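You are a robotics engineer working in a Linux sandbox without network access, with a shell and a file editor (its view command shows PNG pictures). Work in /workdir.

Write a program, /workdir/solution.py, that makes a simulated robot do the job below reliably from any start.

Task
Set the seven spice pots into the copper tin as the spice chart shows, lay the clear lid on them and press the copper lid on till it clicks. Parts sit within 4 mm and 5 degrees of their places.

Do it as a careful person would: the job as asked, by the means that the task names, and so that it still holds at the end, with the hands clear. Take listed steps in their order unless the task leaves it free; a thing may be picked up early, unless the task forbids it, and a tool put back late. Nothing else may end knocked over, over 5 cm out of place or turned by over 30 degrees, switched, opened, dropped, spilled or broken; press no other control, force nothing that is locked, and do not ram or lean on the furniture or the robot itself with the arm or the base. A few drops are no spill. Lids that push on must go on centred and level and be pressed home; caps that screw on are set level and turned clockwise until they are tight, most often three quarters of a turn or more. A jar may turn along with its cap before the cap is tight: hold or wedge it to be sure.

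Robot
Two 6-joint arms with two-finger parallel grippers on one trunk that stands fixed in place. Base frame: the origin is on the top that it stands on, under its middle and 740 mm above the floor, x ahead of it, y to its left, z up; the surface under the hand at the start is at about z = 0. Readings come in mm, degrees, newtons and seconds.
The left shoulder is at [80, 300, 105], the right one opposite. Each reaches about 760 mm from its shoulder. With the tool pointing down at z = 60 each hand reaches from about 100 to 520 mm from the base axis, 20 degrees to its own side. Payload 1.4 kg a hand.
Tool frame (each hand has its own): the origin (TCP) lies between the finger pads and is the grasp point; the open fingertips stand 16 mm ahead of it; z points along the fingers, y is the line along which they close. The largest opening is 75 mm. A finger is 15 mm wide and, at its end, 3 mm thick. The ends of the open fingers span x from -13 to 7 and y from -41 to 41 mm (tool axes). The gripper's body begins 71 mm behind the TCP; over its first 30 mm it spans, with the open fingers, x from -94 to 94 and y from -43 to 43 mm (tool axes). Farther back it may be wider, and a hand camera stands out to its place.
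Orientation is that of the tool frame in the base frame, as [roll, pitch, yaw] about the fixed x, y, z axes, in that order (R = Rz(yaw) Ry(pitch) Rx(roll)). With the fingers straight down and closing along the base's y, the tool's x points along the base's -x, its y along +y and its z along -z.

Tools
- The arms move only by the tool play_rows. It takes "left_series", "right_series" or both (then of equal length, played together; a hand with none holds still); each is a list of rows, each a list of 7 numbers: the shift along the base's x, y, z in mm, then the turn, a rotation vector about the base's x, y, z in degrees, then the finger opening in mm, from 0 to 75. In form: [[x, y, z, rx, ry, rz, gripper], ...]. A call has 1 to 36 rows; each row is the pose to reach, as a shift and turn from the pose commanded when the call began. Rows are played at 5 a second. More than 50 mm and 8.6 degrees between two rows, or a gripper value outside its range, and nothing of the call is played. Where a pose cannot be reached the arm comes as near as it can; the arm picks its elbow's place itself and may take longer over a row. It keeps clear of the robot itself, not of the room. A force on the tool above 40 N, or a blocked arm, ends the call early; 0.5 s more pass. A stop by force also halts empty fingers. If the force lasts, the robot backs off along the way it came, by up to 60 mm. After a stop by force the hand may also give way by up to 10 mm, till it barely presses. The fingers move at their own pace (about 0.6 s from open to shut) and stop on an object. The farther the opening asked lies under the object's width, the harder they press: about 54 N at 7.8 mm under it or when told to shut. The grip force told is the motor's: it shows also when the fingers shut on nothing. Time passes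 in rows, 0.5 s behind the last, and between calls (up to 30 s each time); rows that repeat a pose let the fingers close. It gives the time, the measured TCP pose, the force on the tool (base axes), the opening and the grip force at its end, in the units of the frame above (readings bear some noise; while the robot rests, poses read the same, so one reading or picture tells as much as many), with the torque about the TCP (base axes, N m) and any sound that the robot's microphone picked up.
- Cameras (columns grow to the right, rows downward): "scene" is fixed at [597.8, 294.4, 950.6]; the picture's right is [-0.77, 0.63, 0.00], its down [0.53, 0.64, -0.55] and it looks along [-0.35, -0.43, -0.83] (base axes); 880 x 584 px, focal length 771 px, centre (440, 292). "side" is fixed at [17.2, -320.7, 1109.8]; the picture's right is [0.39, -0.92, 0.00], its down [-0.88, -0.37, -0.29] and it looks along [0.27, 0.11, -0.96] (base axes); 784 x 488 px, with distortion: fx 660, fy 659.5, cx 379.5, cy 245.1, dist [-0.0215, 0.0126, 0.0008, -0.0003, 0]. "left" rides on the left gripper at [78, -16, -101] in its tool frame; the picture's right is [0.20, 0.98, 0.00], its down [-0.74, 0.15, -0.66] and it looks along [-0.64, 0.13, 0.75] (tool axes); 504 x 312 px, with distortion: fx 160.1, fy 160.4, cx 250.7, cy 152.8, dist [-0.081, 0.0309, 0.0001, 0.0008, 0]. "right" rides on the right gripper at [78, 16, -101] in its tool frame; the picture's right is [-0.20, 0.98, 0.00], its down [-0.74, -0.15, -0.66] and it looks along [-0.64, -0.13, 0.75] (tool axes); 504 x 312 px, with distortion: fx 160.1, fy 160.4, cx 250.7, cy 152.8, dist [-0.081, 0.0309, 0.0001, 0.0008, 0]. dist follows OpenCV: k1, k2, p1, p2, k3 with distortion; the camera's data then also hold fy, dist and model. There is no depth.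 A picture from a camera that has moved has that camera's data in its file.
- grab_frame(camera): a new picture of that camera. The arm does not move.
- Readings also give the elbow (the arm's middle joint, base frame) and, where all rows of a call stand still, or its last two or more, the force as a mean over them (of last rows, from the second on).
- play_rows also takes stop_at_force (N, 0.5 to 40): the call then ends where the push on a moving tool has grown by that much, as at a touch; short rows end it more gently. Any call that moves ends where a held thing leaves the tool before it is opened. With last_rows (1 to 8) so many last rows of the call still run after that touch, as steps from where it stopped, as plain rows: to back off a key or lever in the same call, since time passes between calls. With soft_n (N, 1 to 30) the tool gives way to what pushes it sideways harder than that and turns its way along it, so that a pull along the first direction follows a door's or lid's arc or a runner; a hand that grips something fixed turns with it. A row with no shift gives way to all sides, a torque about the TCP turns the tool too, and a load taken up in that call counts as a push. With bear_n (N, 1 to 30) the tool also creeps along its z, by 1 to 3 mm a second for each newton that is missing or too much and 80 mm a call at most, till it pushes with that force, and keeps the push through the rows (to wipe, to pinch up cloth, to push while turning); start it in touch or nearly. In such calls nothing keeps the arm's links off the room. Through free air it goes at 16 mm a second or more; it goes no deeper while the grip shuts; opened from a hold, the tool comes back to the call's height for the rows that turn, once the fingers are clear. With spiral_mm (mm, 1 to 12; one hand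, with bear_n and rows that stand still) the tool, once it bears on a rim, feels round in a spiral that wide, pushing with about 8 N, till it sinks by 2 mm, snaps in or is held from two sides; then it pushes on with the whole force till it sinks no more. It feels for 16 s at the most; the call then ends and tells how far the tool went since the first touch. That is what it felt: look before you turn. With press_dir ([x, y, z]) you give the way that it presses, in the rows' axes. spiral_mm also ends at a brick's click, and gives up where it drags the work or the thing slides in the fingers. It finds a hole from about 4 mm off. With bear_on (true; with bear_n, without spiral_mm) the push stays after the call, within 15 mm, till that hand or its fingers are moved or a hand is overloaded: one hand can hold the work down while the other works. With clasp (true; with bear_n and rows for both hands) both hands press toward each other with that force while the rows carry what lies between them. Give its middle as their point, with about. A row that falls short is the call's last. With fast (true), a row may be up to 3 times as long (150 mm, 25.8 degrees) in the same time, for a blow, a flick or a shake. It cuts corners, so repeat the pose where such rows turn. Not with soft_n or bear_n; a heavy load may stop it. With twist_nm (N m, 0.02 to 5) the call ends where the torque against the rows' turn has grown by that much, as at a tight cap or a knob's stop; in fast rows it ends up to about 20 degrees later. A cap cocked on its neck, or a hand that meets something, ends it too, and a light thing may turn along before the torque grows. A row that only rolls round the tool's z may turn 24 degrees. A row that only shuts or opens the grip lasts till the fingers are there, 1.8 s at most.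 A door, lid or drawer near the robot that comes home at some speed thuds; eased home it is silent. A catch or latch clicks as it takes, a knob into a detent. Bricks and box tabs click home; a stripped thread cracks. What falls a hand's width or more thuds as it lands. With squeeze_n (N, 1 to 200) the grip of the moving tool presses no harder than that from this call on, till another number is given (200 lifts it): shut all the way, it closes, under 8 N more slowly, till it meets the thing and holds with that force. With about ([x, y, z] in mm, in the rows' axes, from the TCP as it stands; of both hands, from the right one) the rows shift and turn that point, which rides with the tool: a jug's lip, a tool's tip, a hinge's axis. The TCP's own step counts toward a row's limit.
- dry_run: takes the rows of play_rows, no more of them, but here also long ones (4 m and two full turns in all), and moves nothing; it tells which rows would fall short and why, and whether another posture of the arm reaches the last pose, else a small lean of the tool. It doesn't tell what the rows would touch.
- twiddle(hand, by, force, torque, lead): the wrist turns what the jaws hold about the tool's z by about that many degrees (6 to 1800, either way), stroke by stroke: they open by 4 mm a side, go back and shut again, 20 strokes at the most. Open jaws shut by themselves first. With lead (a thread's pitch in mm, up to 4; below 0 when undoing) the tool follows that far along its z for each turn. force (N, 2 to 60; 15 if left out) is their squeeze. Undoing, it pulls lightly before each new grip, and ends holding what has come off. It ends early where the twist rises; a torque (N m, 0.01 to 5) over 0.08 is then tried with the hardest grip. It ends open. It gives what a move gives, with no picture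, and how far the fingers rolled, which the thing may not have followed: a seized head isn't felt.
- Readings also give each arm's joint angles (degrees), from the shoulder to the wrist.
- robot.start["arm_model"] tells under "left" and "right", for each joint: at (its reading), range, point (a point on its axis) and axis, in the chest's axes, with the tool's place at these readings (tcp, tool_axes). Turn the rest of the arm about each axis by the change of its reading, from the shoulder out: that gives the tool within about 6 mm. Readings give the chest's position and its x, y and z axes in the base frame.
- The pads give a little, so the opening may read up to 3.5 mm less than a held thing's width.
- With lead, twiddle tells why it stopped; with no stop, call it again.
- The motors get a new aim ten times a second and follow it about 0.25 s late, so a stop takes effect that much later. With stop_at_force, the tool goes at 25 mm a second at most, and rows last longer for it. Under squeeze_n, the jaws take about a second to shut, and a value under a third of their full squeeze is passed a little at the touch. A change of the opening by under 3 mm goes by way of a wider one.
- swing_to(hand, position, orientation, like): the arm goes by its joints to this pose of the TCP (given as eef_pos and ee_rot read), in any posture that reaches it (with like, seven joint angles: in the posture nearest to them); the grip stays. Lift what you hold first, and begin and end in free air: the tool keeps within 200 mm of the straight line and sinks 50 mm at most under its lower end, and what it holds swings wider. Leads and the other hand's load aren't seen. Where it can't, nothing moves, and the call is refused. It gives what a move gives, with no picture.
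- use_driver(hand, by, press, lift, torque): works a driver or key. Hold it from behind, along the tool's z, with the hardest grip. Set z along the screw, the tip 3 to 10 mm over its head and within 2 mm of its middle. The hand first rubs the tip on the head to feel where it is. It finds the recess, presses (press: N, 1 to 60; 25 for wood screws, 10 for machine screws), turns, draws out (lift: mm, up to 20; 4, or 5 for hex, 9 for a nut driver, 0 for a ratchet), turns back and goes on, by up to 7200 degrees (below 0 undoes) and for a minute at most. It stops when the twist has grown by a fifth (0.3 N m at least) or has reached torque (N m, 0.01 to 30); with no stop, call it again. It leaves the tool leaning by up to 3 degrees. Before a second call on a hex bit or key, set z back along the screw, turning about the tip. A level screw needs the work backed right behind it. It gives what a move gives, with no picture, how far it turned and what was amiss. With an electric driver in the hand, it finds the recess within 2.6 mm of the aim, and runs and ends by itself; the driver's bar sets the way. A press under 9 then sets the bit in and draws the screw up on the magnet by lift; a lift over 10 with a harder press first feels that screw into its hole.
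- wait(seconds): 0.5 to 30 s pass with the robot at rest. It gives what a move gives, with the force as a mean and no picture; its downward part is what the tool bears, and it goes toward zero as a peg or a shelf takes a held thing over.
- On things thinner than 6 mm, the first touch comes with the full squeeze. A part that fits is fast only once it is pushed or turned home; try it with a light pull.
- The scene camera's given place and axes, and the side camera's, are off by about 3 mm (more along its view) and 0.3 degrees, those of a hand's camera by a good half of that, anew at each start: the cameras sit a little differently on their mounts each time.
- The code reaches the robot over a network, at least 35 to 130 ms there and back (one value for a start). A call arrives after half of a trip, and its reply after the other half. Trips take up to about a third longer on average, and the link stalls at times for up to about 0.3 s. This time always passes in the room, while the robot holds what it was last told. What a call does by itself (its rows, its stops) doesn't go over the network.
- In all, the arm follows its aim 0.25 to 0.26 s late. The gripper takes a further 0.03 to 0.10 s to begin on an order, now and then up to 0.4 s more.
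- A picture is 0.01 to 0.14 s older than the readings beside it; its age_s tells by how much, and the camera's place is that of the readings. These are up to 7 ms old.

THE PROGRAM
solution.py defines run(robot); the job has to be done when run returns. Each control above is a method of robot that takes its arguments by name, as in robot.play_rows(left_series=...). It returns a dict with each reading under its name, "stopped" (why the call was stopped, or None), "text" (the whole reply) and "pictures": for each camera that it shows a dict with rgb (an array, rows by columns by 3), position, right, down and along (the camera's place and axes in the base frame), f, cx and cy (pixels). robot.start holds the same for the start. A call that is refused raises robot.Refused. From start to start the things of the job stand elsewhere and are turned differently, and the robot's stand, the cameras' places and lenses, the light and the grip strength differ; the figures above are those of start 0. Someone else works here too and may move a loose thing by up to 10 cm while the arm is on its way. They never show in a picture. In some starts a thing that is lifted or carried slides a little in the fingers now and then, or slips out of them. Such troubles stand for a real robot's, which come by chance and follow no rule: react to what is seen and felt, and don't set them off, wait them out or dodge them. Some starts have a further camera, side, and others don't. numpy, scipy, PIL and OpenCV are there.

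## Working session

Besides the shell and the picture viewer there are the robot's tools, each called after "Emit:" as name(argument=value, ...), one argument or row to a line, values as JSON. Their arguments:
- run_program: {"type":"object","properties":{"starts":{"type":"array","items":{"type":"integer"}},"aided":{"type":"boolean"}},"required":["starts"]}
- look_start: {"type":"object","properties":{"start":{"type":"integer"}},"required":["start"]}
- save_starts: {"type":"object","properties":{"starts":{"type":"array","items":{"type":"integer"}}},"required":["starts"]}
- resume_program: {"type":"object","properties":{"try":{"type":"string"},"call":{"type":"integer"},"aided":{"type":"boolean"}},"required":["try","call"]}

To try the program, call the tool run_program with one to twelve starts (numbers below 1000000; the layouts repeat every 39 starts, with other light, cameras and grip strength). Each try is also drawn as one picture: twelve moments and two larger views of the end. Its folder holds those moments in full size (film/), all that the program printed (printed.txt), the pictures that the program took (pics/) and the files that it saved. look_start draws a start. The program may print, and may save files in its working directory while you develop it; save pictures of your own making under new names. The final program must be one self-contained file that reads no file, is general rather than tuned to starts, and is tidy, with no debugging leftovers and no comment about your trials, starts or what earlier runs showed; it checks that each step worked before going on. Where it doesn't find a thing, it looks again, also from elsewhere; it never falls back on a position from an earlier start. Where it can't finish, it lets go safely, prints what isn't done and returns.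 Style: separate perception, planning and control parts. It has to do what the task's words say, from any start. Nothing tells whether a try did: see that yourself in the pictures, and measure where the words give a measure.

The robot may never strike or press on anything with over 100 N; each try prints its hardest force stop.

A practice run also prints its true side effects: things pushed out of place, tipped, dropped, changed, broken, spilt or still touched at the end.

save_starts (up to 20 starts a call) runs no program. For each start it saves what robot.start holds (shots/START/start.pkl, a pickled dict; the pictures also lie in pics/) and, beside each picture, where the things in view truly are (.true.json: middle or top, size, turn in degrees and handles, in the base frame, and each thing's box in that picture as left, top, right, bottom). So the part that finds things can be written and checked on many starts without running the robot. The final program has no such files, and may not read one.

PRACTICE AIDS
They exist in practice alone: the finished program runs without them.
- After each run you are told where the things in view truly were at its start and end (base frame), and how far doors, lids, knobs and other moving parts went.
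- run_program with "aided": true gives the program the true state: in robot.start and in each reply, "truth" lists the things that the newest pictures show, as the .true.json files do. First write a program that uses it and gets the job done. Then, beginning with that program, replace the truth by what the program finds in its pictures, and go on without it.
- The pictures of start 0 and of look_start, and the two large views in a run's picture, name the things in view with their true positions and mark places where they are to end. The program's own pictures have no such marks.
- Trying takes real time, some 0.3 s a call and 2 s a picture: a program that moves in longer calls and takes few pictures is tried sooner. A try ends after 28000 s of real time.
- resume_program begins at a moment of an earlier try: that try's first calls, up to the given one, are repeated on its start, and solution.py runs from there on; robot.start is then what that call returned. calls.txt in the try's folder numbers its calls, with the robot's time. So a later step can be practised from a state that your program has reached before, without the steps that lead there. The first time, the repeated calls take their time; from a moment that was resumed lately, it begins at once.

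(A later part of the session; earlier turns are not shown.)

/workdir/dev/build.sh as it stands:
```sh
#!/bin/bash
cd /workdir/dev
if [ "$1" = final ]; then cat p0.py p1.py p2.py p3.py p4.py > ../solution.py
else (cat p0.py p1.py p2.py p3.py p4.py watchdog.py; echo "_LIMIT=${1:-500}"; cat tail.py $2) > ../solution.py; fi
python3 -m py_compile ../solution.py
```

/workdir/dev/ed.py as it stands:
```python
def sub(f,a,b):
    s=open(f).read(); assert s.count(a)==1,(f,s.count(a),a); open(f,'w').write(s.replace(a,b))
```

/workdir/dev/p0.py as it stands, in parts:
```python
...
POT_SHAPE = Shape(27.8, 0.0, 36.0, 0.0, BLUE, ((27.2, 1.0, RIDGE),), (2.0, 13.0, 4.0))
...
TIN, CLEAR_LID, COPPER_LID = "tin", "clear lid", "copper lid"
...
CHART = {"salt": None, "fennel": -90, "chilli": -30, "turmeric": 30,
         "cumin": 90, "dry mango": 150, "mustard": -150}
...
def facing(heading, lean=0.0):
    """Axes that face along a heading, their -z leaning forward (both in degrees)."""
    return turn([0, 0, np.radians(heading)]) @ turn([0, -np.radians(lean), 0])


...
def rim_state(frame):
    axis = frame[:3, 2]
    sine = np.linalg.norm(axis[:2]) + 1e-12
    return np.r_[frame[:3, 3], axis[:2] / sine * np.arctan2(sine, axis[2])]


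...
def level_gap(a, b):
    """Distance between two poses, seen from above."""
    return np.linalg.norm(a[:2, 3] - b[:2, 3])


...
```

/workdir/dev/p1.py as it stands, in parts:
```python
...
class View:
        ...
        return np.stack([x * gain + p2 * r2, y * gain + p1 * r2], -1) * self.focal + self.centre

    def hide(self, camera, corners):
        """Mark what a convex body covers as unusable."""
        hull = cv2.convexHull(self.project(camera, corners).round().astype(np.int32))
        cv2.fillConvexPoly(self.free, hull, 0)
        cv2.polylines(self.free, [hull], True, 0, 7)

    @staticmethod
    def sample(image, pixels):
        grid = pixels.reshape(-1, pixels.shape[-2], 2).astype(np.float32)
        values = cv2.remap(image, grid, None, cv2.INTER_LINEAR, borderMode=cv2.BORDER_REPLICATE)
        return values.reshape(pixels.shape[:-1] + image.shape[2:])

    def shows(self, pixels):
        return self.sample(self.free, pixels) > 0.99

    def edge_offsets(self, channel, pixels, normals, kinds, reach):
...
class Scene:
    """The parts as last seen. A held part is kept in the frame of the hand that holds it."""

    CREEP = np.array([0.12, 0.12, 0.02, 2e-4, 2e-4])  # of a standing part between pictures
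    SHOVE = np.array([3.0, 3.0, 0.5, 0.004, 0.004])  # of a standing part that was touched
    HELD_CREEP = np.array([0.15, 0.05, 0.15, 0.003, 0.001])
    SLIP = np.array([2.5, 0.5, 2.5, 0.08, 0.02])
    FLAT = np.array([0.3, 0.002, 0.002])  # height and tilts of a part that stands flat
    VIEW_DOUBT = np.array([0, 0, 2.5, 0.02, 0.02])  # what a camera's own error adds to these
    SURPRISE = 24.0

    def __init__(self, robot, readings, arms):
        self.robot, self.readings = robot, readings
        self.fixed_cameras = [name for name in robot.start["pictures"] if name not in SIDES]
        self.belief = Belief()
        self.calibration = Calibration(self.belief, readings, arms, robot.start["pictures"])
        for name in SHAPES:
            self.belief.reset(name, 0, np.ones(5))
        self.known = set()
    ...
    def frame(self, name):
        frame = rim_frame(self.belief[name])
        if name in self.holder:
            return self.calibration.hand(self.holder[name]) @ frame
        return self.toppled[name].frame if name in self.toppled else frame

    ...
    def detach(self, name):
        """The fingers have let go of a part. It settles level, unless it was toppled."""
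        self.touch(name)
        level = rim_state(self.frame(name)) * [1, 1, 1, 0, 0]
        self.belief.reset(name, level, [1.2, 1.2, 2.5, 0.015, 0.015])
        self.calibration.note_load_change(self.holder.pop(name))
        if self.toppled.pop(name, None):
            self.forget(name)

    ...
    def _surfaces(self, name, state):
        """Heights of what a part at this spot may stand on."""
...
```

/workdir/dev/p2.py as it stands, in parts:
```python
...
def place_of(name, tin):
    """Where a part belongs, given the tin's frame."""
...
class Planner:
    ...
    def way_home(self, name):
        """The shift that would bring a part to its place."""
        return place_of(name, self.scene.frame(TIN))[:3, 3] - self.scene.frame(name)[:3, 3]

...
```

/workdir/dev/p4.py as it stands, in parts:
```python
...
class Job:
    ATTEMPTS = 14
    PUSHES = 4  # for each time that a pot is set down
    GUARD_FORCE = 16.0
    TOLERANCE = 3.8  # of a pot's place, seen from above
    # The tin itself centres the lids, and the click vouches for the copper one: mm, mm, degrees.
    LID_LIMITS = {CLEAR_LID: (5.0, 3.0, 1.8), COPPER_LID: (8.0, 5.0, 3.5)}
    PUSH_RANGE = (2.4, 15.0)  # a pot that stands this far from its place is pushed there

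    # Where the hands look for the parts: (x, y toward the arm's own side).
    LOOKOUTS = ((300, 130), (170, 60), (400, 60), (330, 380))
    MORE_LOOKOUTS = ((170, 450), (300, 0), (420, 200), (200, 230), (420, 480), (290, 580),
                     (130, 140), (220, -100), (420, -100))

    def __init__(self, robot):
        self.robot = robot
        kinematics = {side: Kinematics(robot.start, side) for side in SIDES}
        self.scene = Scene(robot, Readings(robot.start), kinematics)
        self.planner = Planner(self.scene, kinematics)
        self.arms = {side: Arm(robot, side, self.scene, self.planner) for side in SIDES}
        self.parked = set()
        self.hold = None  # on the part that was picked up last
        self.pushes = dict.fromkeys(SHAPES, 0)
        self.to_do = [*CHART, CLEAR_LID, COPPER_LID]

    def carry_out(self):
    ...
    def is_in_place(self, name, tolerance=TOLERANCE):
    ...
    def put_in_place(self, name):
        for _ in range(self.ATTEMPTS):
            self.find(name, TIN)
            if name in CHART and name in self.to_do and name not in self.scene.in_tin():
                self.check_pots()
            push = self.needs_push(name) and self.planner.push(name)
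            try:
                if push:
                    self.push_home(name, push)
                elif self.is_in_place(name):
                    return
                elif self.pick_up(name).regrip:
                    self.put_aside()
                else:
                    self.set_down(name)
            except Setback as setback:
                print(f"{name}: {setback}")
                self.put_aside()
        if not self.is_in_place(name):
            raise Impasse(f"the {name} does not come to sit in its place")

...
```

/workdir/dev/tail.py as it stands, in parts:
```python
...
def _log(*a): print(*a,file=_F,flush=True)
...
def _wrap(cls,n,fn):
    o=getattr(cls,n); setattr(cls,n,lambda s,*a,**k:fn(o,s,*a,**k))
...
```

View /workdir/runs/032_start80/film.png

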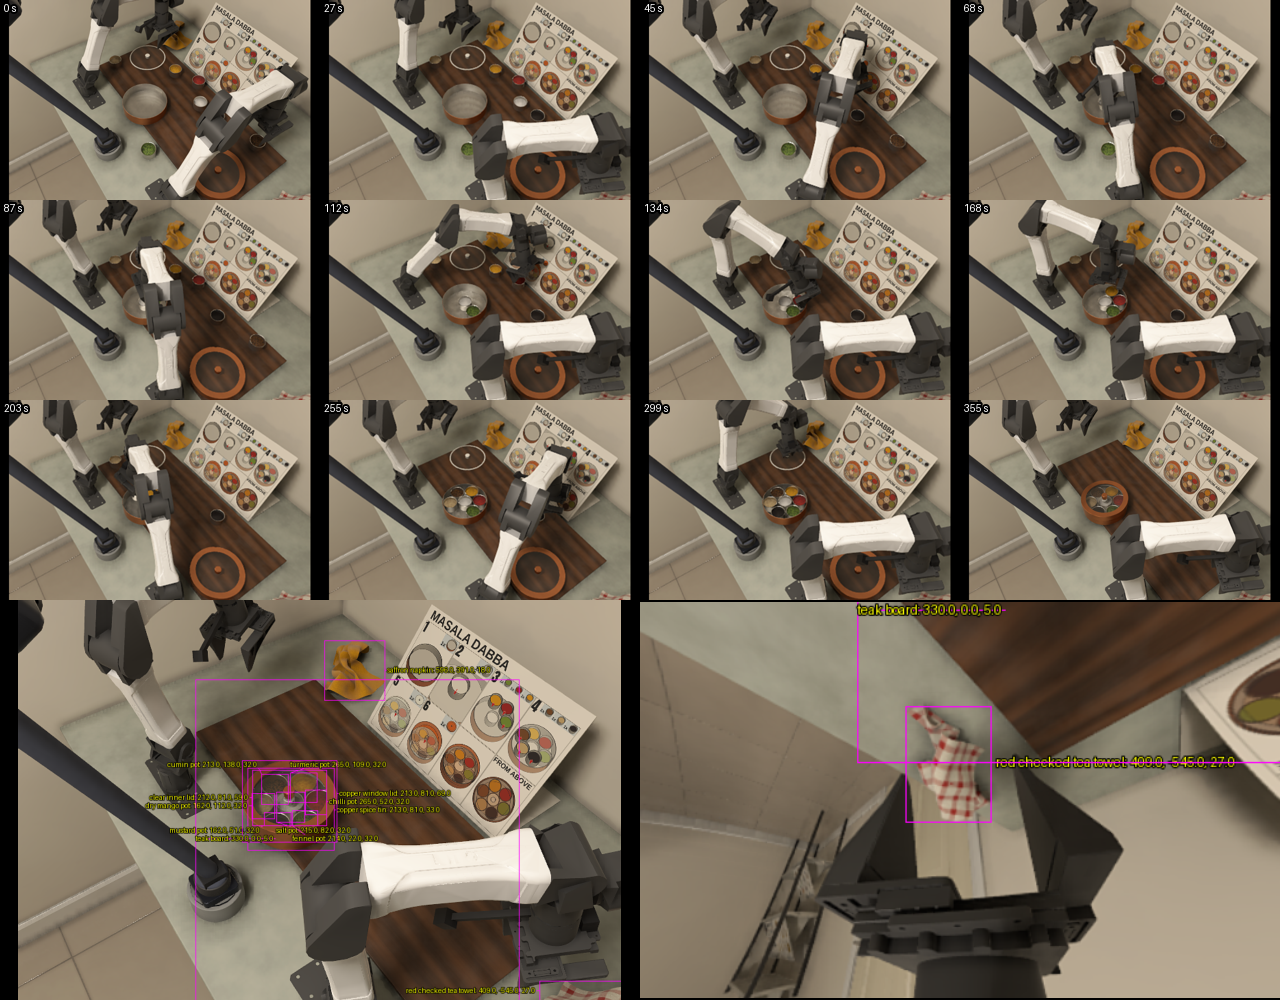

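```bash
cd /workdir/dev && awk '/PLAN cumin/{f=1} /PLAN dry/{f=0} f' ../runs/032_start101/log.txt | cut -c1-200; grep -B12 -A8 "LOST" ../runs/032_start83/log.txt | cut -c1-180
```

```text
PLAN cumin [ 142.2 -247.4   43.   -19.1    0.9] right 55.6 cost 4.4 lean -12 open 75 q [ 42. -33. 144.  66. 100.  19.] 
  147 t174.3 r n9 [-199.2  -66.9    6.6  -19.3   16.2  -26.9   75. ] [135.5, -234.8, 113.3] F [1.0, 0.3, 1.9] w 74.8 
  148 look right chi,cle,cop,cum,fen,sal,tin,tur 
  150 t176.3 r n5 [  0.2  -3.1 -38.7  -0.3  -0.1  -0.1  75. ] [134.3, -238.5, 76.3] F [0.0, 1.1, 0.7] w 74.8 
  151 look right chi,fen,sal LOST {'mustard'} 
  152 look right chi,fen,sal LOST {'cumin'} 
SETBACK it is no longer under the hand
  153 t178.6 r n4 [ 0.2 -0.2 26.1  0.  -0.   0.  75. ] [135.6, -239.3, 101.8] F [-0.8, 0.9, -1.1] w 74.8 
  154 t179.8 r n3 [27.2  8.3 23.6  5.3  7.3  1.7 75. ] [164.6, -231.7, 124.2] F [-1.2, -1.0, -1.3] w 74.8 
  155 look right chi,cle,cop,cum,fen,sal,tin,tur NEW cumin [ 143.2 -247.6   42.6   -9.     0.2] 
  156 t183.6 r n12 [-31.5  16.   13.6  11.   -8.9  72.   75. ] [133.1, -215.6, 139.7] F [0.4, -0.4, 0.0] w 74.8 
  157 look right chi,cle,cum,dry,fen,sal,tin,tur 
PLAN cumin [ 142.6 -247.3   41.7  -16.9    1.1] right 55.6 cost 4.1 lean -12 open 75 q [ 36. -31. 144.  65.  97.  19.] 
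  158 t188.4 r n13 [  7.1 -22.  -27.2 -10.4   3.5 -79.   75. ] [139.1, -236.6, 112.7] F [-0.4, -0.2, 0.4] w 74.8 
  159 look right chi,cle,cop,cum,fen,sal,tin,tur 
  161 t190.3 r n5 [  1.1  -1.4 -41.4  -1.5  -0.3  -1.2  75. ] [138.7, -239.6, 71.0] F [-0.5, 0.1, 0.7] w 74.8 
  162 look right cum,fen,sal 
  163 t191.7 r n2 [ 1.   1.8  0.8  0.2 -0.7  0.  75. ] [139.9, -238.0, 70.8] F [-0.9, -1.6, -0.9] w 74.8 
  164 t193.4 r n6 [  0.2   0.5 -21.9  -0.   -0.5   0.3  75. ] stop16.0 [140.9, -237.0, 50.4] F [-0.2, 0.0, 1.1] w 74.8 
  165 t194.5 r n2 [-0.7 -0.5 -1.3 -0.   0.3  0.  75. ] [140.2, -238.5, 48.8] F [-1.4, 0.9, -0.2] w 74.8 
  166 t196.2 r n2 [0. 0. 0. 0. 0. 0. 0.] [140.2, -238.5, 48.8] F [0.0, 0.7, -0.2] w 54.2 
  167 t197.6 r n4 [ 0.1 -0.1 12.   0.  -0.   0.   0. ] [140.9, -236.4, 59.2] F [0.0, -0.8, -2.1] w 54.2 
  168 t199.7 r n7 [-1.2 -2.  53.9  0.2 -0.2 -0.3  0. ] [139.3, -238.2, 113.6] F [-0.4, -1.8, -2.5] w 54.2 
  169 look right chi,cle,cop,cum,fen,sal,tur  held [ -2.5   0.2  -5.1 -12.4   0.1] off [-149.1 -106.5   58.2] tilt 18.8
STANCE cumin head -66 up 5 tip 0 gaps [4.1 1.9] tip [ -1.9  -0.2 -10.8] cost 2.5
  170 t204.2 r n17 [154.6  95.9   5.3  16.3  17.5 -81.6   0. ] [296.7, -144.4, 119.4] F [0.2, 0.1, 0.7] w 54.2 
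  171 look right chi,cum,fen,tin  held [ -2.9  -0.1  -4.5 -12.8   0.1] off [ 2.4 -1.7 62.3] tilt 0.9
  173 t205.7 r n3 [-2.5  2.3 -9.2  0.9  0.2 -0.1  0. ] stop16.0 [292.0, -143.0, 109.7] F [1.6, 0.4, -0.2] w 54.2 
  174 look right chi,cum,fen,tin  held [ -3.3  -0.2  -4.1 -13.    0.1] off [-2.6  0.1 53.1] tilt 0.4
  175 t207.1 r n2 [ 2.   0.2 -0.1  0.2 -0.3 -0.2  0. ] [293.6, -142.1, 109.6] F [1.1, 0.2, 0.9] w 54.2 
  176 t208.3 r n3 [ 0.7 -0.6 -9.  -0.1  0.1 -0.2  0. ] stop16.0 [294.3, -141.4, 101.0] F [-0.3, -0.1, 0.3] w 54.2 
  177 look right chi,cum,tin  held [ -3.6  -0.3  -3.7 -13.3   0.1] off [-0.3  1.6 44.7] tilt 0.4
  178 t210.2 r n5 [  0.   -1.1 -19.8   0.3   0.2   0.2   0. ] stop16.0 [295.8, -142.6, 82.1] F [0.0, 0.8, 0.8] w 54.2 
  179 look right chi,cum,sal,tin  held [ -3.9  -0.4  -3.5 -13.5   0.1] off [ 0.8  1.4 26.3] tilt 0.2
  180 t211.5 r n2 [-0.8 -0.8 -1.2  0.1  0.2  0.3  0. ] [294.1, -143.7, 79.7] F [-0.9, 0.4, -0.9] w 54.2 
  181 t212.9 r n4 [  0.7   0.2 -15.   -0.2  -0.2  -0.2   0. ] stop16.0 [293.8, -143.4, 66.1] F [-1.5, -0.2, 0.2] w 54.2 
  182 look right cum,dry,sal,tin  held [ -4.1  -0.4  -3.4 -13.6   0. ] off [-1.2  0.4 10.1] tilt 0.3
  183 t214.6 r n3 [ 1.   0.  -5.1 -0.1  0.3 -0.   0. ] stop16.0 [294.2, -142.0, 62.0] F [-0.8, -0.2, 2.3] w 54.2 
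  184 t215.8 r n2 [ 0.   0.   0.   0.   0.   0.  63.6] [294.3, -141.8, 61.6] F [-1.4, -0.5, 0.1] w 63.0 
  185 t217.5 r n6 [ 0.1 -0.1 22.   0.   0.   0.  63.6] [295.6, -142.4, 82.1] F [-0.8, -0.5, -0.4] w 63.0 
  186 t218.7 r n3 [ 0.1 -0.1 23.7  0.   0.   0.  75. ] [295.1, -143.7, 105.9] F [0.2, -0.8, -1.0] w 75.0 
  187 look right chi,cum,fen,sal,tin,tur 
LETGO cumin sal[-1.3  1.9  0.2] fen[-1.2  0.5  0.3] chi[0.3 0.2 0.2] tur[0.7 0.4 0.1] cum[-0.5  2.4  4.9] tin [ 290.2 -199.4   55.7]
PLAN cumin [ 289.7 -138.8   54.7   -0.1    0. ] right 55.6 cost 1.4 lean 0 open 69 q [ 25.   1. 118.  61.  90.  97.] 
  188 t222.8 r n8 [ -3.5   5.8   9.1 -10.6 -12.2  42.9  68.6] [292.7, -136.5, 115.2] F [-0.2, 0.5, -1.0] w 69.1 
  189 look right chi,cop,cum,dry,fen,sal,tin,tur 
  191 t224.9 r n5 [ -0.4  -2.5 -33.3   0.5   1.4 -27.8  68.6] [290.8, -139.7, 82.7] F [1.9, 1.1, 1.1] w 69.1 
  192 look right chi,cum,mus,sal,tin,tur NEW mustard [ 138.5 -389.2   47.3  -13.9    0.1] 
  193 t226.2 r n2 [ 3.1 -1.6 -0.9 -0.1 -0.  -1.  68.6] [294.4, -141.4, 82.1] F [0.5, 0.1, 0.9] w 69.1 
  194 t228.0 r n6 [  0.2  -0.8 -21.7   0.6   1.2 -21.1  68.6] stop16.0 [295.2, -140.2, 61.6] F [-0.1, 0.5, 4.7] w 68.9 
  195 t229.0 r n2 [-0.5 -1.7 -1.  -0.7  0.1 -0.3 68.6] [294.9, -140.2, 61.4] F [-1.3, -0.9, 4.7] w 69.1 
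  196 t230.0 r n2 [-0.2 -1.7 -0.9 -0.5 -0.1  0.  68.6] [295.1, -140.7, 61.2] F [0.5, 0.8, 8.7] w 68.9 
  197 t231.0 r n2 [-0.4 -1.3 -0.7 -0.4  0.  -0.  68.6] [294.6, -140.7, 61.1] F [-2.1, -0.8, 5.8] w 68.9 
  198 t232.7 r n2 [0. 0. 0. 0. 0. 0. 0.] [295.0, -142.2, 60.3] F [0.2, 0.4, 6.7] w 54.6 
  199 t233.8 r n3 [ 0.  -0.1 12.  -0.  -0.  -0.   0. ] [292.9, -145.2, 68.6] F [-0.1, 1.7, -1.7] w 54.6 
  200 t236.0 r n8 [ 0.9  4.6 41.4 -0.1 -2.4 50.1  0. ] [294.9, -144.8, 110.6] F [-1.5, -0.5, -0.5] w 54.6 
  201 look right cop,cum,dry,fen,mus,sal,tin  held [-4.2  0.1 -7.3  0.4  0.1] off [ 0.4 -7.2 51.4] tilt 0.9
STANCE cumin head -66 up 2 tip 0 gaps [5.2 3. ] tip [ 2.3 -0.1 -8.7] cost 0.6
  202 t238.5 r n8 [ -1.1   3.9   8.7   1.6   3.  -43.1   0. ] [294.4, -139.4, 118.5] F [1.4, 1.4, 0.2] w 54.6 
  203 look right chi,cum,dry,fen,tin  held [-4.3  0.1 -7.1  0.1  0.3] off [ 0.3  2.5 58.2] tilt 0.4
  205 t239.9 r n3 [-0.3 -2.2 -7.6  0.4 -0.1 -0.8  0. ] stop16.0 [293.3, -141.6, 110.5] F [2.2, 0.1, 0.9] w 54.6 
  206 look right chi,cum,dry,fen,tin  held [-4.3  0.1 -6.9 -0.4  0.4] off [-0.9  0.4 50.5] tilt 0.7
  207 t241.2 r n2 [ 0.8 -0.   0.1  0.6 -0.2 -0.   0. ] [294.4, -141.2, 110.8] F [1.9, 1.3, -0.6] w 54.6 
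  208 t242.3 r n3 [-0.2 -0.4 -9.2  0.  -0.2  0.1  0. ] stop16.0 [294.2, -141.9, 101.6] F [1.1, 1.5, 0.6] w 54.6 
  209 look right chi,cum,dry,fen,tin  held [-4.3  0.1 -7.  -0.5  0.5] off [-0.2  0.4 41.6] tilt 0.1
  210 t244.1 r n5 [  0.1   0.2 -19.    0.1  -0.1   0.2   0. ] stop16.0 [293.9, -142.3, 83.0] F [1.3, -0.9, 0.8] w 54.6 
  211 look right chi,cum,fen,tin  held [-4.2  0.1 -7.  -0.7  0.6] off [-0.3 -0.4 22.8] tilt 0.3
  212 t245.2 r n2 [ 0.3  0.7 -0.3  0.2  0.1  0.2  0. ] [294.4, -141.9, 83.5] F [-1.8, 0.3, -0.6] w 54.6 
  213 t246.8 r n5 [ -0.3   0.5 -16.8   0.2   0.2   0.2   0. ] stop16.0 [293.9, -140.5, 67.3] F [0.0, -0.2, 0.2] w 54.6 
  214 look right chi,cum,sal,tin  held [-4.1  0.1 -7.2 -0.4  0.7] off [0.2 0.7 6.8] tilt 0.3
  215 t248.2 r n3 [-0.3 -0.2 -4.4 -0.2  0.1 -0.3  0. ] stop16.0 [294.1, -140.7, 62.3] F [0.2, 0.0, 0.1] w 54.6 
  216 t249.3 r n2 [ 0.   0.   0.   0.   0.   0.  63.6] [293.3, -139.9, 62.2] F [-0.5, -0.8, 0.7] w 63.6 
  217 t251.1 r n6 [ 0.1 -0.1 22.   0.   0.   0.  63.6] [294.6, -140.5, 83.1] F [0.5, 0.0, -1.5] w 63.6 
  218 t252.3 r n3 [ 0.1 -0.1 22.4 -0.   0.  -0.  75. ] [294.0, -141.1, 105.9] F [0.3, 0.0, -0.2] w 74.5 
  219 look right chi,cum,fen,sal,tin,tur 
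LETGO cumin sal[-1.4  0.1  0.3] fen[-1.7  0.4  0.2] chi[ 0.1 -0.2  0.1] tur[-0.4 -2.8  0.1] cum[0.1 0.9 0.1] tin [ 290.5 -199.    55.8]
  195 t241.8 r n2 [-1.5  0.7  1.5 -1.4 -2.3 -0.3  0. ] [234.2, -57.6, 63.3] F [0.9, 0.3, -1.0] w 54.4 
  196 t242.9 r n2 [-0.6 -0.1 -2.1 -0.3 -0.7 -0.6  0. ] stop16.0 [234.3, -57.8, 61.9] F [1.2, 0.7, 1.0] w 54.4 
  197 t243.9 r n2 [ 0.   0.   0.   0.   0.   0.  63.6] [233.5, -57.0, 61.8] F [-0.3, -0.4, 0.4] w 63.6 
  198 t245.8 r n6 [ 0.2 -0.3 22.   0.   0.  -0.  63.6] [233.4, -57.2, 83.4] F [0.0, 0.4, -0.4] w 63.6 
  199 t247.0 r n3 [ 0.2 -0.3 20.7 -0.  -0.   0.  75. ] [234.0, -58.1, 104.1] F [-0.9, 0.6, -1.4] w 74.4 
  200 look right chi,cum,dry,fen,mus,sal,tin,tur 
LETGO dry mango sal[ 0.6 -0.8  0.3] fen[-0.5 -1.4  0.2] chi[ 0.7 -0.3  0. ] tur[-0.   0.5  0.3] cum[1.  1.  0.3] dry[-0.5 -1.   0.2] tin [286.  -97.6  55.7]
PLAN mustard [ 181.9 -267.5   46.2    0.1    0.2] right 55.6 cost 5.3 lean 10 open 75 q [ 13. -34. 144.  62.  95.  30.] 
  201 t251.2 r n7 [ -50.6 -207.8    9.6   -1.5   -2.     0.2   75. ] [184.5, -267.5, 114.7] F [1.5, 0.9, 1.5] w 74.4 
  202 look right chi,cop,cum,dry,fen,mus,sal,tin,tur 
  204 t253.3 r n5 [ -1.    2.7 -38.3   0.1   0.4   0.5  75. ] [180.3, -263.4, 76.7] F [0.4, -0.7, 0.4] w 74.4 
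  205 look right chi,fen,sal,tin,tur 
  206 look right chi,fen,sal,tin,tur LOST {'mustard'} 
SETBACK it is no longer under the hand
  207 t255.5 r n4 [ 0.1 -0.2 26.2 -0.   0.  -0.  75. ] [181.2, -263.0, 102.3] F [0.6, -0.4, -1.0] w 74.4 
  208 t257.4 r n6 [30.4  1.9 21.5 -0.5  9.8 29.9 75. ] [212.4, -261.8, 124.2] F [-1.0, -0.6, -1.7] w 74.4 
  209 look right cop,cum,dry,mus,sal,tin NEW mustard [ 269.4 -233.2   46.    -0.     0. ] 
  210 t261.2 r n13 [ 59.9 -23.9  11.1  14.3 -14.1  78.3  75. ] [271.8, -286.2, 135.0] F [-1.3, 0.6, -1.1] w 74.4 
  211 look right chi,dry,fen,mus,sal,tin,tur 
PLAN mustard [ 269.4 -233.3   46.    -0.    -0. ] right 55.6 cost 2.9 lean 28 open 75 q [ 30.  -6. 127.  66. 117. 104.] 
  212 t266.5 r n13 [  1.2  33.7  -7.5   7.2  -3.  -81.3  75. ] [271.8, -250.3, 127.0] F [0.3, 0.2, 0.8] w 74.4 
```

Emit:
look_start(
  start=80,
)

```text
clock: 0.0
left_eef_pos: [399.6, 297.5, 120.7]
left_ee_rot: [-179.7, 0.4, -179.8]
left_ft_force: [-0.3, -0.1, -1.3]
left_torque: [0.02, 0.02, 0.02]
left_gripper_width: 74.9
left_gripper_force: 0.0
left_joint angles: [0.3, 24.7, 0.0, 75.4, 79.6, 89.7, 0.4]
left_elbow: [190.2, 299.0, 345.2]
right_eef_pos: [399.2, -297.5, 131.2]
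right_ee_rot: [179.7, 0.2, 179.9]
right_ft_force: [-1.6, -1.0, 0.7]
right_torque: [-0.02, 0.03, 0.0]
right_gripper_width: 74.9
right_gripper_force: 0.0
right_joint angles: [0.2, 24.9, 0.0, 72.7, 82.1, 89.7, 0.3]
right_elbow: [191.0, -299.0, 345.1]
chest position: [-0.1, -0.1, 105.0]
chest axes: [[1.0, 0.0, 0.0], [0.0, 1.0, 0.0], [0.0, 0.0, 1.0]]
pictures: runs/033_start80/pics/000_scene.png, runs/033_start80/pics/000_right.png, runs/033_start80/pics/000_left.png, runs/033_start80/pics/000_side.png
```

View /workdir/runs/033_start80/pics/000_scene.png

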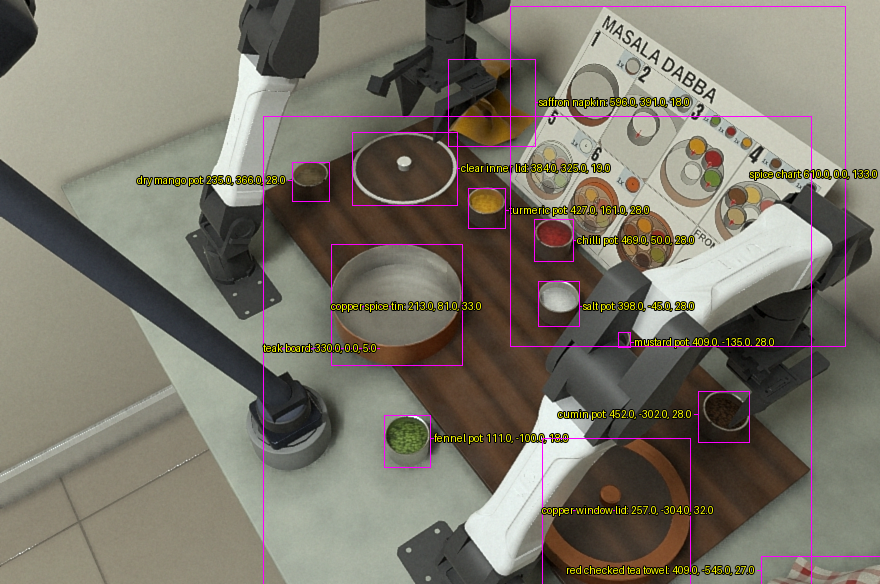

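```bash
cd /workdir/dev && python3 - <<'E'
from ed import sub
sub('p1.py','''        level = rim_state(self.frame(name)) * [1, 1, 1, 0, 0]
''','''        level = rim_state(self.frame(name)) * [1, 1, 1, 0, 0]
        if name in CHART:
            at_rest = max(self._surfaces(name, level)) + POT_SHAPE.height
            level[2] = np.clip(at_rest, level[2] - self.SINK, level[2])
''')
sub('p1.py','''    SURPRISE = 24.0
''','''    SINK = 9.0  # how far a pot may come down when it is let go
    SURPRISE = 24.0
''')
sub('p4.py','''    TOLERANCE = 3.8  # of a pot's place, seen from above
''','''    TOLERANCE = 3.8  # of a pot's place, seen from above
    MARGINAL = 3.0  # a pot farther off than this is set down once more, where that is easy
''')
sub('p4.py','''        self.to_do = [*CHART, CLEAR_LID, COPPER_LID]
''','''        self.set_again = set()
        self.to_do = [*CHART, CLEAR_LID, COPPER_LID]
''')
sub('p4.py','''    @staticmethod
    def clicked(arm):''','''    def gets_second_go(self, name):
        if name in self.set_again or self.is_in_place(name, self.MARGINAL):
            return False
        self.set_again.add(name)
        pick = self.planner.pick(name)
        return pick is not None and pick.cost < 10 and not pick.regrip

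    @staticmethod
    def clicked(arm):''')
sub('p4.py','''                elif self.is_in_place(name):
                    return
''','''                elif self.is_in_place(name) and not self.gets_second_go(name):
                    return
''')
E
awk 'length>100' p?.py
cat > e11.py <<'E'
# fixture: two pots are first set ~3.3 mm off, and pushing is off for them
_OFF={}
def _aim(o,s,n):
    p=o(s,n)
    if n in _OFF and n not in _J.set_again and _OFF[n][1]<1: p=place_of(n,s.scene.frame(TIN)); p[:3,3]+=_OFF[n][0]
    return p
def _lg(o,j,n):
    if n in _OFF and level_gap(j.scene.frame(n),j.scene.frame(TIN))<70: _OFF[n][1]+=1
    return o(j,n)
def _gs(o,j,n):
    if n in _OFF and 'mustard' in j.to_do: return False
    r=o(j,n)
    if r or (n in _OFF): _log('SECOND',n,r,j.planner.way_home(n))
    return r
_OFF['chilli']=[facing(-30+90)[:,0]*3.0,0]; _OFF['salt']=[facing(-60)[:,0]*2.8,0]
_wrap(Planner,'aim',_aim); _wrap(Job,'let_go',_lg); _wrap(Job,'gets_second_go',_gs); _wrap(Planner,'push',lambda o,s,n:None if n in _OFF and n not in _J.set_again else o(s,n))
E
./build.sh 1000 e11.py
```

```text
(no output)
```

Emit:
run_program(
  starts=[23,3,9,15,27,36],
  aided=true,
)

```text
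start 23: the program ran to its end; ended at 415 s after 373 calls; force stops 0; side effects: none; picture: runs/034_start23/film.png
truly, at the start (base frame, mm): copper spice tin middle [290.0, -200.0, 33.0], turned -90.0 degrees; salt pot middle [119.0, -121.0, 18.0], turned -145.0 degrees; turmeric pot middle [418.0, 75.0, 28.0], turned -38.0 degrees; chilli pot middle [370.0, -349.0, 28.0], turned -38.0 degrees; fennel pot middle [435.0, -124.0, 28.0], turned 101.0 degrees; mustard pot middle [140.0, -403.0, 23.0], turned 138.0 degrees; dry mango pot middle [456.0, -225.0, 28.0], turned 158.0 degrees; cumin pot middle [149.0, -248.0, 25.0], turned 178.0 degrees; clear inner lid middle [227.0, 136.0, 19.0], turned -48.0 degrees; copper window lid middle [310.0, -505.0, 32.0], turned -90.0 degrees; teak board middle [330.0, -200.0, 5.0], turned -90.0 degrees; saffron napkin middle [596.0, 191.0, 18.0], its own corners [[677.0, 276.0, 1.0], [582.0, 244.0, 1.0], [526.0, 193.0, 1.0], [648.0, 109.0, 2.0]], 30% lying open; spice chart middle [624.0, -173.0, 133.0], turned -89.0 degrees
truly, at the end (base frame, mm): copper spice tin middle [290.0, -200.0, 33.0], turned -90.0 degrees; salt pot middle [291.0, -202.0, 32.0], turned 160.0 degrees; turmeric pot middle [341.0, -171.0, 32.0], turned -5.0 degrees; chilli pot middle [341.0, -230.0, 32.0], turned 58.0 degrees; fennel pot middle [291.0, -259.0, 32.0], turned 67.0 degrees; mustard pot middle [239.0, -230.0, 32.0], turned 173.0 degrees; dry mango pot middle [239.0, -170.0, 32.0], turned -151.0 degrees; cumin pot middle [290.0, -142.0, 32.0], turned 96.0 degrees; clear inner lid middle [290.0, -200.0, 59.0], turned 18.0 degrees; copper window lid middle [290.0, -200.0, 69.0], turned -30.0 degrees; teak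 board middle [330.0, -200.0, 5.0], turned -90.0 degrees; saffron napkin middle [596.0, 191.0, 18.0], its own corners [[677.0, 276.0, 1.0], [582.0, 244.0, 1.0], [526.0, 193.0, 1.0], [648.0, 109.0, 2.0]], 30% lying open; red checked tea towel middle [409.0, -745.0, 27.0], its own corners [[535.0, -781.0, 5.0], [433.0, -744.0, 1.0], [270.0, -705.0, 3.0], [407.0, -672.0, 1.0]], 18% lying open; spice chart middle [624.0, -173.0, 133.0], turned -89.0 degrees
dry mango: it is no longer under the hand
real 427 cpu 43

start 3: the program ran to its end; ended at 389 s after 313 calls; force stops 0; side effects: none; picture: runs/034_start3/film.png
truly, at the start (base frame, mm): copper spice tin middle [290.0, -100.0, 33.0], turned -90.0 degrees; salt pot middle [145.0, -243.0, 24.0], turned -75.0 degrees; turmeric pot middle [457.0, 44.0, 28.0], turned -125.0 degrees; chilli pot middle [457.0, -162.0, 28.0], turned 15.0 degrees; fennel pot middle [130.0, -122.0, 18.0], turned 166.0 degrees; mustard pot middle [142.0, -340.0, 24.0], turned -92.0 degrees; dry mango pot middle [146.0, 3.0, 25.0], turned 102.0 degrees; cumin pot middle [372.0, -250.0, 28.0], turned -90.0 degrees; clear inner lid middle [274.0, 212.0, 19.0], turned -7.0 degrees; copper window lid middle [310.0, -405.0, 32.0], turned -90.0 degrees; saffron napkin middle [596.0, 291.0, 18.0], its own corners [[677.0, 376.0, 1.0], [582.0, 344.0, 1.0], [526.0, 293.0, 1.0], [648.0, 209.0, 2.0]], 30% lying open; teak board middle [330.0, -100.0, 5.0], turned -90.0 degrees; spice chart middle [610.0, -100.0, 133.0], turned -90.0 degrees; red checked tea towel middle [409.0, -645.0, 27.0], its own corners [[535.0, -681.0, 5.0], [433.0, -644.0, 1.0], [270.0, -605.0, 3.0], [407.0, -572.0, 1.0]], 18% lying open
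truly, at the end (base frame, mm): copper spice tin middle [290.0, -100.0, 33.0], turned -90.0 degrees; salt pot middle [291.0, -102.0, 32.0], turned -110.0 degrees; turmeric pot middle [340.0, -69.0, 32.0], turned -122.0 degrees; chilli pot middle [341.0, -127.0, 32.0], turned 45.0 degrees; fennel pot middle [291.0, -159.0, 32.0], turned -103.0 degrees; mustard pot middle [241.0, -128.0, 32.0], turned -50.0 degrees; dry mango pot middle [240.0, -70.0, 32.0], turned -179.0 degrees; cumin pot middle [290.0, -42.0, 32.0], turned 102.0 degrees; clear inner lid middle [290.0, -101.0, 59.0], turned -7.0 degrees; copper window lid middle [290.0, -100.0, 69.0], turned -30.0 degrees; red checked tea towel middle [409.0, -645.0, 27.0], its own corners [[535.0, -681.0, 5.0], [433.0, -644.0, 1.0], [270.0, -605.0, 3.0], [407.0, -572.0, 1.0]], 18% lying open; saffron napkin middle [596.0, 291.0, 18.0], its own corners [[677.0, 376.0, 1.0], [582.0, 344.0, 1.0], [526.0, 293.0, 1.0], [648.0, 209.0, 2.0]], 30% lying open; teak board middle [330.0, -100.0, 5.0], turned -90.0 degrees
turmeric: it is no longer under the hand
real 396 cpu 39

start 9: the program ran to its end; ended at 384 s after 324 calls; force stops 0; side effects: none; picture: runs/034_start9/film.png
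truly, at the start (base frame, mm): copper spice tin middle [290.0, -100.0, 33.0], turned -90.0 degrees; salt pot middle [457.0, -378.0, 28.0], turned 66.0 degrees; turmeric pot middle [372.0, 50.0, 28.0], turned -90.0 degrees; chilli pot middle [308.0, -234.0, 28.0], turned 3.0 degrees; fennel pot middle [291.0, 55.0, 28.0], turned 108.0 degrees; mustard pot middle [104.0, -77.0, 18.0], turned -87.0 degrees; dry mango pot middle [460.0, -78.0, 28.0], turned -68.0 degrees; cumin pot middle [433.0, -174.0, 28.0], turned 79.0 degrees; clear inner lid middle [268.0, 247.0, 19.0], turned 123.0 degrees; copper window lid middle [310.0, -405.0, 32.0], turned -90.0 degrees; saffron napkin middle [596.0, 291.0, 18.0], its own corners [[677.0, 376.0, 1.0], [582.0, 344.0, 1.0], [526.0, 293.0, 1.0], [648.0, 209.0, 2.0]], 30% lying open; teak board middle [330.0, -100.0, 5.0], turned -90.0 degrees; spice chart middle [619.0, -140.0, 133.0], turned -90.0 degrees; red checked tea towel middle [409.0, -645.0, 27.0], its own corners [[535.0, -681.0, 5.0], [433.0, -644.0, 1.0], [270.0, -605.0, 3.0], [407.0, -572.0, 1.0]], 18% lying open
truly, at the end (base frame, mm): copper spice tin middle [290.0, -100.0, 33.0], turned -90.0 degrees; salt pot middle [291.0, -102.0, 32.0], turned 116.0 degrees; turmeric pot middle [341.0, -70.0, 32.0], turned -36.0 degrees; chilli pot middle [339.0, -129.0, 32.0], turned 69.0 degrees; fennel pot middle [291.0, -159.0, 32.0], turned 134.0 degrees; mustard pot middle [240.0, -131.0, 32.0], turned -177.0 degrees; dry mango pot middle [238.0, -72.0, 32.0], turned -82.0 degrees; cumin pot middle [289.0, -42.0, 32.0], turned -107.0 degrees; clear inner lid middle [291.0, -100.0, 59.0], turned 44.0 degrees; copper window lid middle [290.0, -100.0, 69.0],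 turned -24.0 degrees; red checked tea towel middle [409.0, -645.0, 27.0], its own corners [[535.0, -681.0, 5.0], [433.0, -644.0, 1.0], [270.0, -605.0, 3.0], [407.0, -572.0, 1.0]], 18% lying open; saffron napkin middle [596.0, 291.0, 18.0], its own corners [[677.0, 376.0, 1.0], [582.0, 344.0, 1.0], [526.0, 293.0, 1.0], [648.0, 209.0, 2.0]], 30% lying open; teak board middle [330.0, -100.0, 5.0], turned -90.0 degrees; spice chart middle [619.0, -140.0, 133.0], turned -90.0 degrees
fennel: it slipped out of the fingers
real 392 cpu 31

start 15: the program ran to its end; ended at 350 s after 290 calls; force stops 0; side effects: none; picture: runs/034_start15/film.png
truly, at the start (base frame, mm): copper spice tin middle [290.0, 0.0, 33.0], turned -90.0 degrees; salt pot middle [288.0, -150.0, 28.0], turned -90.0 degrees; turmeric pot middle [444.0, 92.0, 28.0], turned -150.0 degrees; chilli pot middle [431.0, -5.0, 28.0], turned 21.0 degrees; fennel pot middle [137.0, 217.0, 23.0], turned 125.0 degrees; mustard pot middle [147.0, -141.0, 25.0], turned 117.0 degrees; dry mango pot middle [288.0, 150.0, 28.0], turned -90.0 degrees; cumin pot middle [449.0, -254.0, 28.0], turned 85.0 degrees; clear inner lid middle [342.0, 368.0, 19.0], turned -3.0 degrees; copper window lid middle [310.0, -305.0, 32.0], turned -90.0 degrees; saffron napkin middle [596.0, 391.0, 18.0], its own corners [[677.0, 476.0, 1.0], [582.0, 444.0, 1.0], [526.0, 393.0, 1.0], [648.0, 309.0, 2.0]], 30% lying open; red checked tea towel middle [409.0, -545.0, 27.0], its own corners [[535.0, -581.0, 5.0], [433.0, -544.0, 1.0], [270.0, -505.0, 3.0], [407.0, -472.0, 1.0]], 18% lying open; teak board middle [330.0, 0.0, 5.0], turned -90.0 degrees; spice chart middle [625.0, 1.0, 133.0], turned -90.0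 degrees
truly, at the end (base frame, mm): copper spice tin middle [290.0, 0.0, 33.0], turned -90.0 degrees; salt pot middle [291.0, -3.0, 32.0], turned -48.0 degrees; turmeric pot middle [341.0, 30.0, 32.0], turned 138.0 degrees; chilli pot middle [342.0, -28.0, 32.0], turned -1.0 degrees; fennel pot middle [291.0, -59.0, 32.0], turned -144.0 degrees; mustard pot middle [239.0, -29.0, 32.0], turned 160.0 degrees; dry mango pot middle [240.0, 31.0, 32.0], turned 37.0 degrees; cumin pot middle [290.0, 57.0, 32.0], turned -101.0 degrees; clear inner lid middle [289.0, -1.0, 59.0], turned -69.0 degrees; copper window lid middle [290.0, 0.0, 69.0], turned -18.0 degrees; red checked tea towel middle [409.0, -545.0, 27.0], its own corners [[535.0, -581.0, 5.0], [433.0, -544.0, 1.0], [270.0, -505.0, 3.0], [407.0, -472.0, 1.0]], 18% lying open; teak board middle [330.0, 0.0, 5.0], turned -90.0 degrees; saffron napkin middle [596.0, 391.0, 18.0], its own corners [[677.0, 476.0, 1.0], [582.0, 444.0, 1.0], [526.0, 393.0, 1.0], [648.0, 309.0, 2.0]], 30% lying open
real 335 cpu 27

start 27: the program ran to its end; ended at 420 s after 368 calls; force stops 0; side effects: none; picture: runs/034_start27/film.png
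truly, at the start (base frame, mm): copper spice tin middle [406.0, -65.0, 33.0], turned -177.0 degrees; salt pot middle [253.0, 13.0, 28.0], turned 39.0 degrees; turmeric pot middle [461.0, 111.0, 28.0], turned -135.0 degrees; chilli pot middle [354.0, -242.0, 28.0], turned 52.0 degrees; fennel pot middle [146.0, 162.0, 25.0], turned 96.0 degrees; mustard pot middle [263.0, -130.0, 28.0], turned -93.0 degrees; dry mango pot middle [134.0, -48.0, 18.0], turned -171.0 degrees; cumin pot middle [207.0, -263.0, 28.0], turned -156.0 degrees; clear inner lid middle [361.0, 309.0, 19.0], turned 95.0 degrees; copper window lid middle [382.0, -416.0, 32.0], turned 90.0 degrees; saffron napkin middle [596.0, 341.0, 18.0], its own corners [[677.0, 426.0, 1.0], [582.0, 394.0, 1.0], [526.0, 343.0, 1.0], [648.0, 259.0, 2.0]], 30% lying open; teak board middle [330.0, -50.0, 5.0], turned -90.0 degrees; red checked tea towel middle [409.0, -595.0, 27.0], its own corners [[535.0, -631.0, 5.0], [433.0, -594.0, 1.0], [270.0, -555.0, 3.0], [407.0, -522.0, 1.0]], 18% lying open; spice chart middle [618.0, -33.0, 133.0], turned -90.0 degrees
truly, at the end (base frame, mm): copper spice tin middle [406.0, -65.0, 33.0], turned -177.0 degrees; salt pot middle [407.0, -65.0, 32.0], turned 45.0 degrees; turmeric pot middle [456.0, -34.0, 32.0], turned -173.0 degrees; chilli pot middle [458.0, -91.0, 32.0], turned 118.0 degrees; fennel pot middle [406.0, -124.0, 32.0], turned -168.0 degrees; mustard pot middle [356.0, -94.0, 32.0], turned -15.0 degrees; dry mango pot middle [357.0, -35.0, 32.0], turned 141.0 degrees; cumin pot middle [407.0, -7.0, 32.0], turned -24.0 degrees; clear inner lid middle [406.0, -66.0, 59.0], turned 72.0 degrees; copper window lid middle [406.0, -65.0, 69.0], turned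 -162.0 degrees; red checked tea towel middle [409.0, -595.0, 27.0], its own corners [[535.0, -631.0, 5.0], [433.0, -594.0, 1.0], [270.0, -555.0, 3.0], [407.0, -522.0, 1.0]], 18% lying open; teak board middle [330.0, -50.0, 5.0], turned -90.0 degrees; saffron napkin middle [596.0, 341.0, 18.0], its own corners [[677.0, 426.0, 1.0], [582.0, 394.0, 1.0], [526.0, 343.0, 1.0], [648.0, 259.0, 2.0]], 30% lying open
fennel: it slipped out of the fingers
turmeric: it is no longer under the hand
real 416 cpu 33

start 36: the program ran to its end; ended at 426 s after 359 calls; force stops 0; side effects: none; picture: runs/034_start36/film.png
truly, at the start (base frame, mm): copper spice tin middle [316.0, 14.0, 33.0], turned 87.0 degrees; salt pot middle [240.0, -154.0, 28.0], turned -163.0 degrees; turmeric pot middle [413.0, 154.0, 28.0], turned 170.0 degrees; chilli pot middle [466.0, -91.0, 28.0], turned -79.0 degrees; fennel pot middle [125.0, -19.0, 18.0], turned -88.0 degrees; mustard pot middle [118.0, -182.0, 18.0], turned 170.0 degrees; dry mango pot middle [163.0, 239.0, 28.0], turned -101.0 degrees; cumin pot middle [372.0, -150.0, 28.0], turned -90.0 degrees; clear inner lid middle [390.0, 312.0, 19.0], turned -84.0 degrees; copper window lid middle [310.0, -305.0, 32.0], turned -90.0 degrees; saffron napkin middle [596.0, 391.0, 18.0], its own corners [[677.0, 476.0, 1.0], [582.0, 444.0, 1.0], [526.0, 393.0, 1.0], [648.0, 309.0, 2.0]], 30% lying open; red checked tea towel middle [409.0, -545.0, 27.0], its own corners [[535.0, -581.0, 5.0], [433.0, -544.0, 1.0], [270.0, -505.0, 3.0], [407.0, -472.0, 1.0]], 18% lying open; teak board middle [330.0, 0.0, 5.0], turned -90.0 degrees; spice chart middle [620.0, 0.0, 133.0], turned -91.0 degrees
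truly, at the end (base frame, mm): copper spice tin middle [316.0, 14.0, 33.0], turned 87.0 degrees; salt pot middle [316.0, 15.0, 32.0], turned -133.0 degrees; turmeric pot middle [367.0, 44.0, 32.0], turned -40.0 degrees; chilli pot middle [367.0, -14.0, 32.0], turned -120.0 degrees; fennel pot middle [316.0, -45.0, 32.0], turned -52.0 degrees; mustard pot middle [265.0, -14.0, 32.0], turned -47.0 degrees; dry mango pot middle [265.0, 44.0, 32.0], turned -113.0 degrees; cumin pot middle [316.0, 73.0, 32.0], turned 84.0 degrees; clear inner lid middle [316.0, 13.0, 59.0], turned -137.0 degrees; copper window lid middle [316.0, 14.0, 69.0], turned -6.0 degrees; red checked tea towel middle [409.0, -545.0, 27.0], its own corners [[535.0, -581.0, 5.0], [433.0, -544.0, 1.0], [270.0, -505.0, 3.0], [407.0, -472.0, 1.0]], 18% lying open; teak board middle [330.0, 0.0, 5.0], turned -90.0 degrees; saffron napkin middle [596.0, 391.0, 18.0], its own corners [[677.0, 476.0, 1.0], [582.0, 444.0, 1.0], [526.0, 393.0, 1.0], [648.0, 309.0, 2.0]], 30% lying open
real 401 cpu 31
```

```bash
cd /workdir/dev && for s in 23 3 9 15 27 36; do echo == $s; grep -E "^(SECOND|PUSH|SETBACK|END)" ../runs/034_start$s/log.txt | cut -c1-230; done; for s in 23 3 27; do grep -B6 -A5 "no longer" ../runs/034_start$s/log.txt | grep -E "PLAN|look" | cut -c1-150; done
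```

```text
== 23
SETBACK it is no longer under the hand
PUSH cumin right dir [-1.  -0.2] est [2.4 0.5] true [2.  0.8] => est [ 1.1 -0.2] true [ 0.  -0.2]
SECOND chilli False [-0.9  0.8 -0.1]
SECOND salt False [-1.6  2.4 -0.3]
END cop[ 0.5  0.5 -0.5] cle[-0.   0.5  0.9] sal[ 1.4 -2.3  0.2] fen[ 1.3 -1.7  0.1] chi[ 0.9 -0.5  0. ] tur[ 1.3  0.4 -0. ] cum[0.6 0.6 0.2] dry[-1.1  1.   0.6] mus[-0.7 -1.   0.2]
== 3
SETBACK it is no longer under the hand
SECOND chilli False [-1.5 -2.   0.2]
SECOND salt False [-0.7  2.5 -0.2]
END cop[ 0.1  0.7 -0.4] cle[ 0.4 -0.2  1. ] sal[ 0.8 -3.   0.2] fen[ 0.3 -1.6  0.1] chi[ 1.5  1.9 -0.1] tur[ 0.4  1.7 -0.2] cum[-0.2  0.7  0.1] dry[0.  1.2 0.4] mus[0.5 0.8 0.3]
== 9
SETBACK it slipped out of the fingers
SECOND chilli True [-2.4 -1.9  0.2]
SECOND chilli False [0.5 0.4 0.1]
SECOND salt False [-1.4  1.6  0. ]
END cop[ 0.   0.9 -0.7] cle[ 0.1 -0.3  0.5] sal[ 1.3 -1.4  0.1] fen[ 0.6 -1.  -0. ] chi[-0.8 -0.1 -0.2] tur[ 1.5  1.  -0.4] cum[-1.1  0.  -0.3] dry[-1.6 -0.3  0.1] mus[-0.3 -1.8  0.2]
== 15
SECOND chilli False [-2.1 -1.3  0.1]
SECOND salt False [-1.3  2.7 -0.4]
END cop[-0.1  0.5 -0.7] cle[-0.3 -0.2  1.2] sal[ 1.1 -2.7  0.5] fen[ 0.9 -1.2  0.1] chi[ 2.3  1.1 -0. ] tur[ 1.3  0.8 -0. ] cum[ 0.5 -0.4  0. ] dry[-0.3  1.8  0.4] mus[-1.2 -0.   0.2]
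== 27
SETBACK it slipped out of the fingers
SETBACK it is no longer under the hand
SECOND chilli False [-2.2 -2.8 -0.1]
SECOND salt False [-0.8  0.4 -0.5]
END cop[-0.4  0.4 -0.4] cle[-0.3 -0.3  1.3] sal[ 1.1 -0.7  0.4] fen[ 0.2 -1.4  0.1] chi[2.3 2.7 0.1] tur[ 0.2  1.8 -0. ] cum[1.2 0.9 0.2] dry[0.9 1.4 0.3] mus[-0.4 -0.6  0.3]
== 36
PUSH fennel right dir [-0.6  0.8] est [ 0.5 -2.5] true [ 0.  -0.8] => est [ 0.  -1.5] true [ 0.  -0.8]
SECOND chilli False [-0.7 -1.1 -0. ]
SECOND salt False [-0.6 -1.5 -0.6]
END cop[-0.3  0.8 -0.6] cle[-0.2  0.2  1.4] sal[0.8 1.4 0.5] fen[ 0.5 -1.1  0.2] chi[0.9 1.  0. ] tur[ 1.   1.6 -0.1] cum[0.  1.4 0.2] dry[-1.1  1.   0.4] mus[-0.9  0.7  0.3]
PLAN dry mango [ 455.5 -223.3   46.4   -0.2    0.1] right 55.6 cost 0.2 lean 10 open 75 q [  9.  30.  82.  68. 100.  87.] 
  219 look right chi,dry,fen,sal,tin,tur 
  222 look right chi,fen,sal,tin,tur 
  223 look right chi,dry,fen,sal,tin,tur 
PLAN dry mango [ 433.3 -163.4   46.1    0.     0. ] right 55.6 cost 0.2 lean 10 open 75 q [ 18.  29.  83.  68. 100.  90.] 
  226 look right chi,cum,dry,fen,sal,tin,tur 
PLAN turmeric [456.1  46.   46.2  -0.1  -0. ] right 55.6 cost 0.8 lean 28 open 75 q [43. 42. 65. 46. 99. 17.] 
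  109 look right tur 
  112 look right  
  113 look right tur 
PLAN turmeric [410.1 111.2  46.   -0.   -0. ] right 55.6 cost 0.9 lean 28 open 75 q [50. 45. 60. 47. 91.  2.] 
  116 look right cle,tur 
  168 look left chi,fen,sal,tin,tur 
  171 look left chi,sal 
  172 look left chi,sal LOST {'turmeric'} 
  175 look left chi,fen,sal,tin 
  177 look left chi,sal,tin,tur NEW turmeric [364.4 127.6  46.    0.    0. ] 
```

```bash
cd /workdir/dev && sed -i 's/pick.cost < 10 and/pick.cost < 12 and/' p4.py && ./build.sh 1100 e10.py
```

```text
(no output)
```

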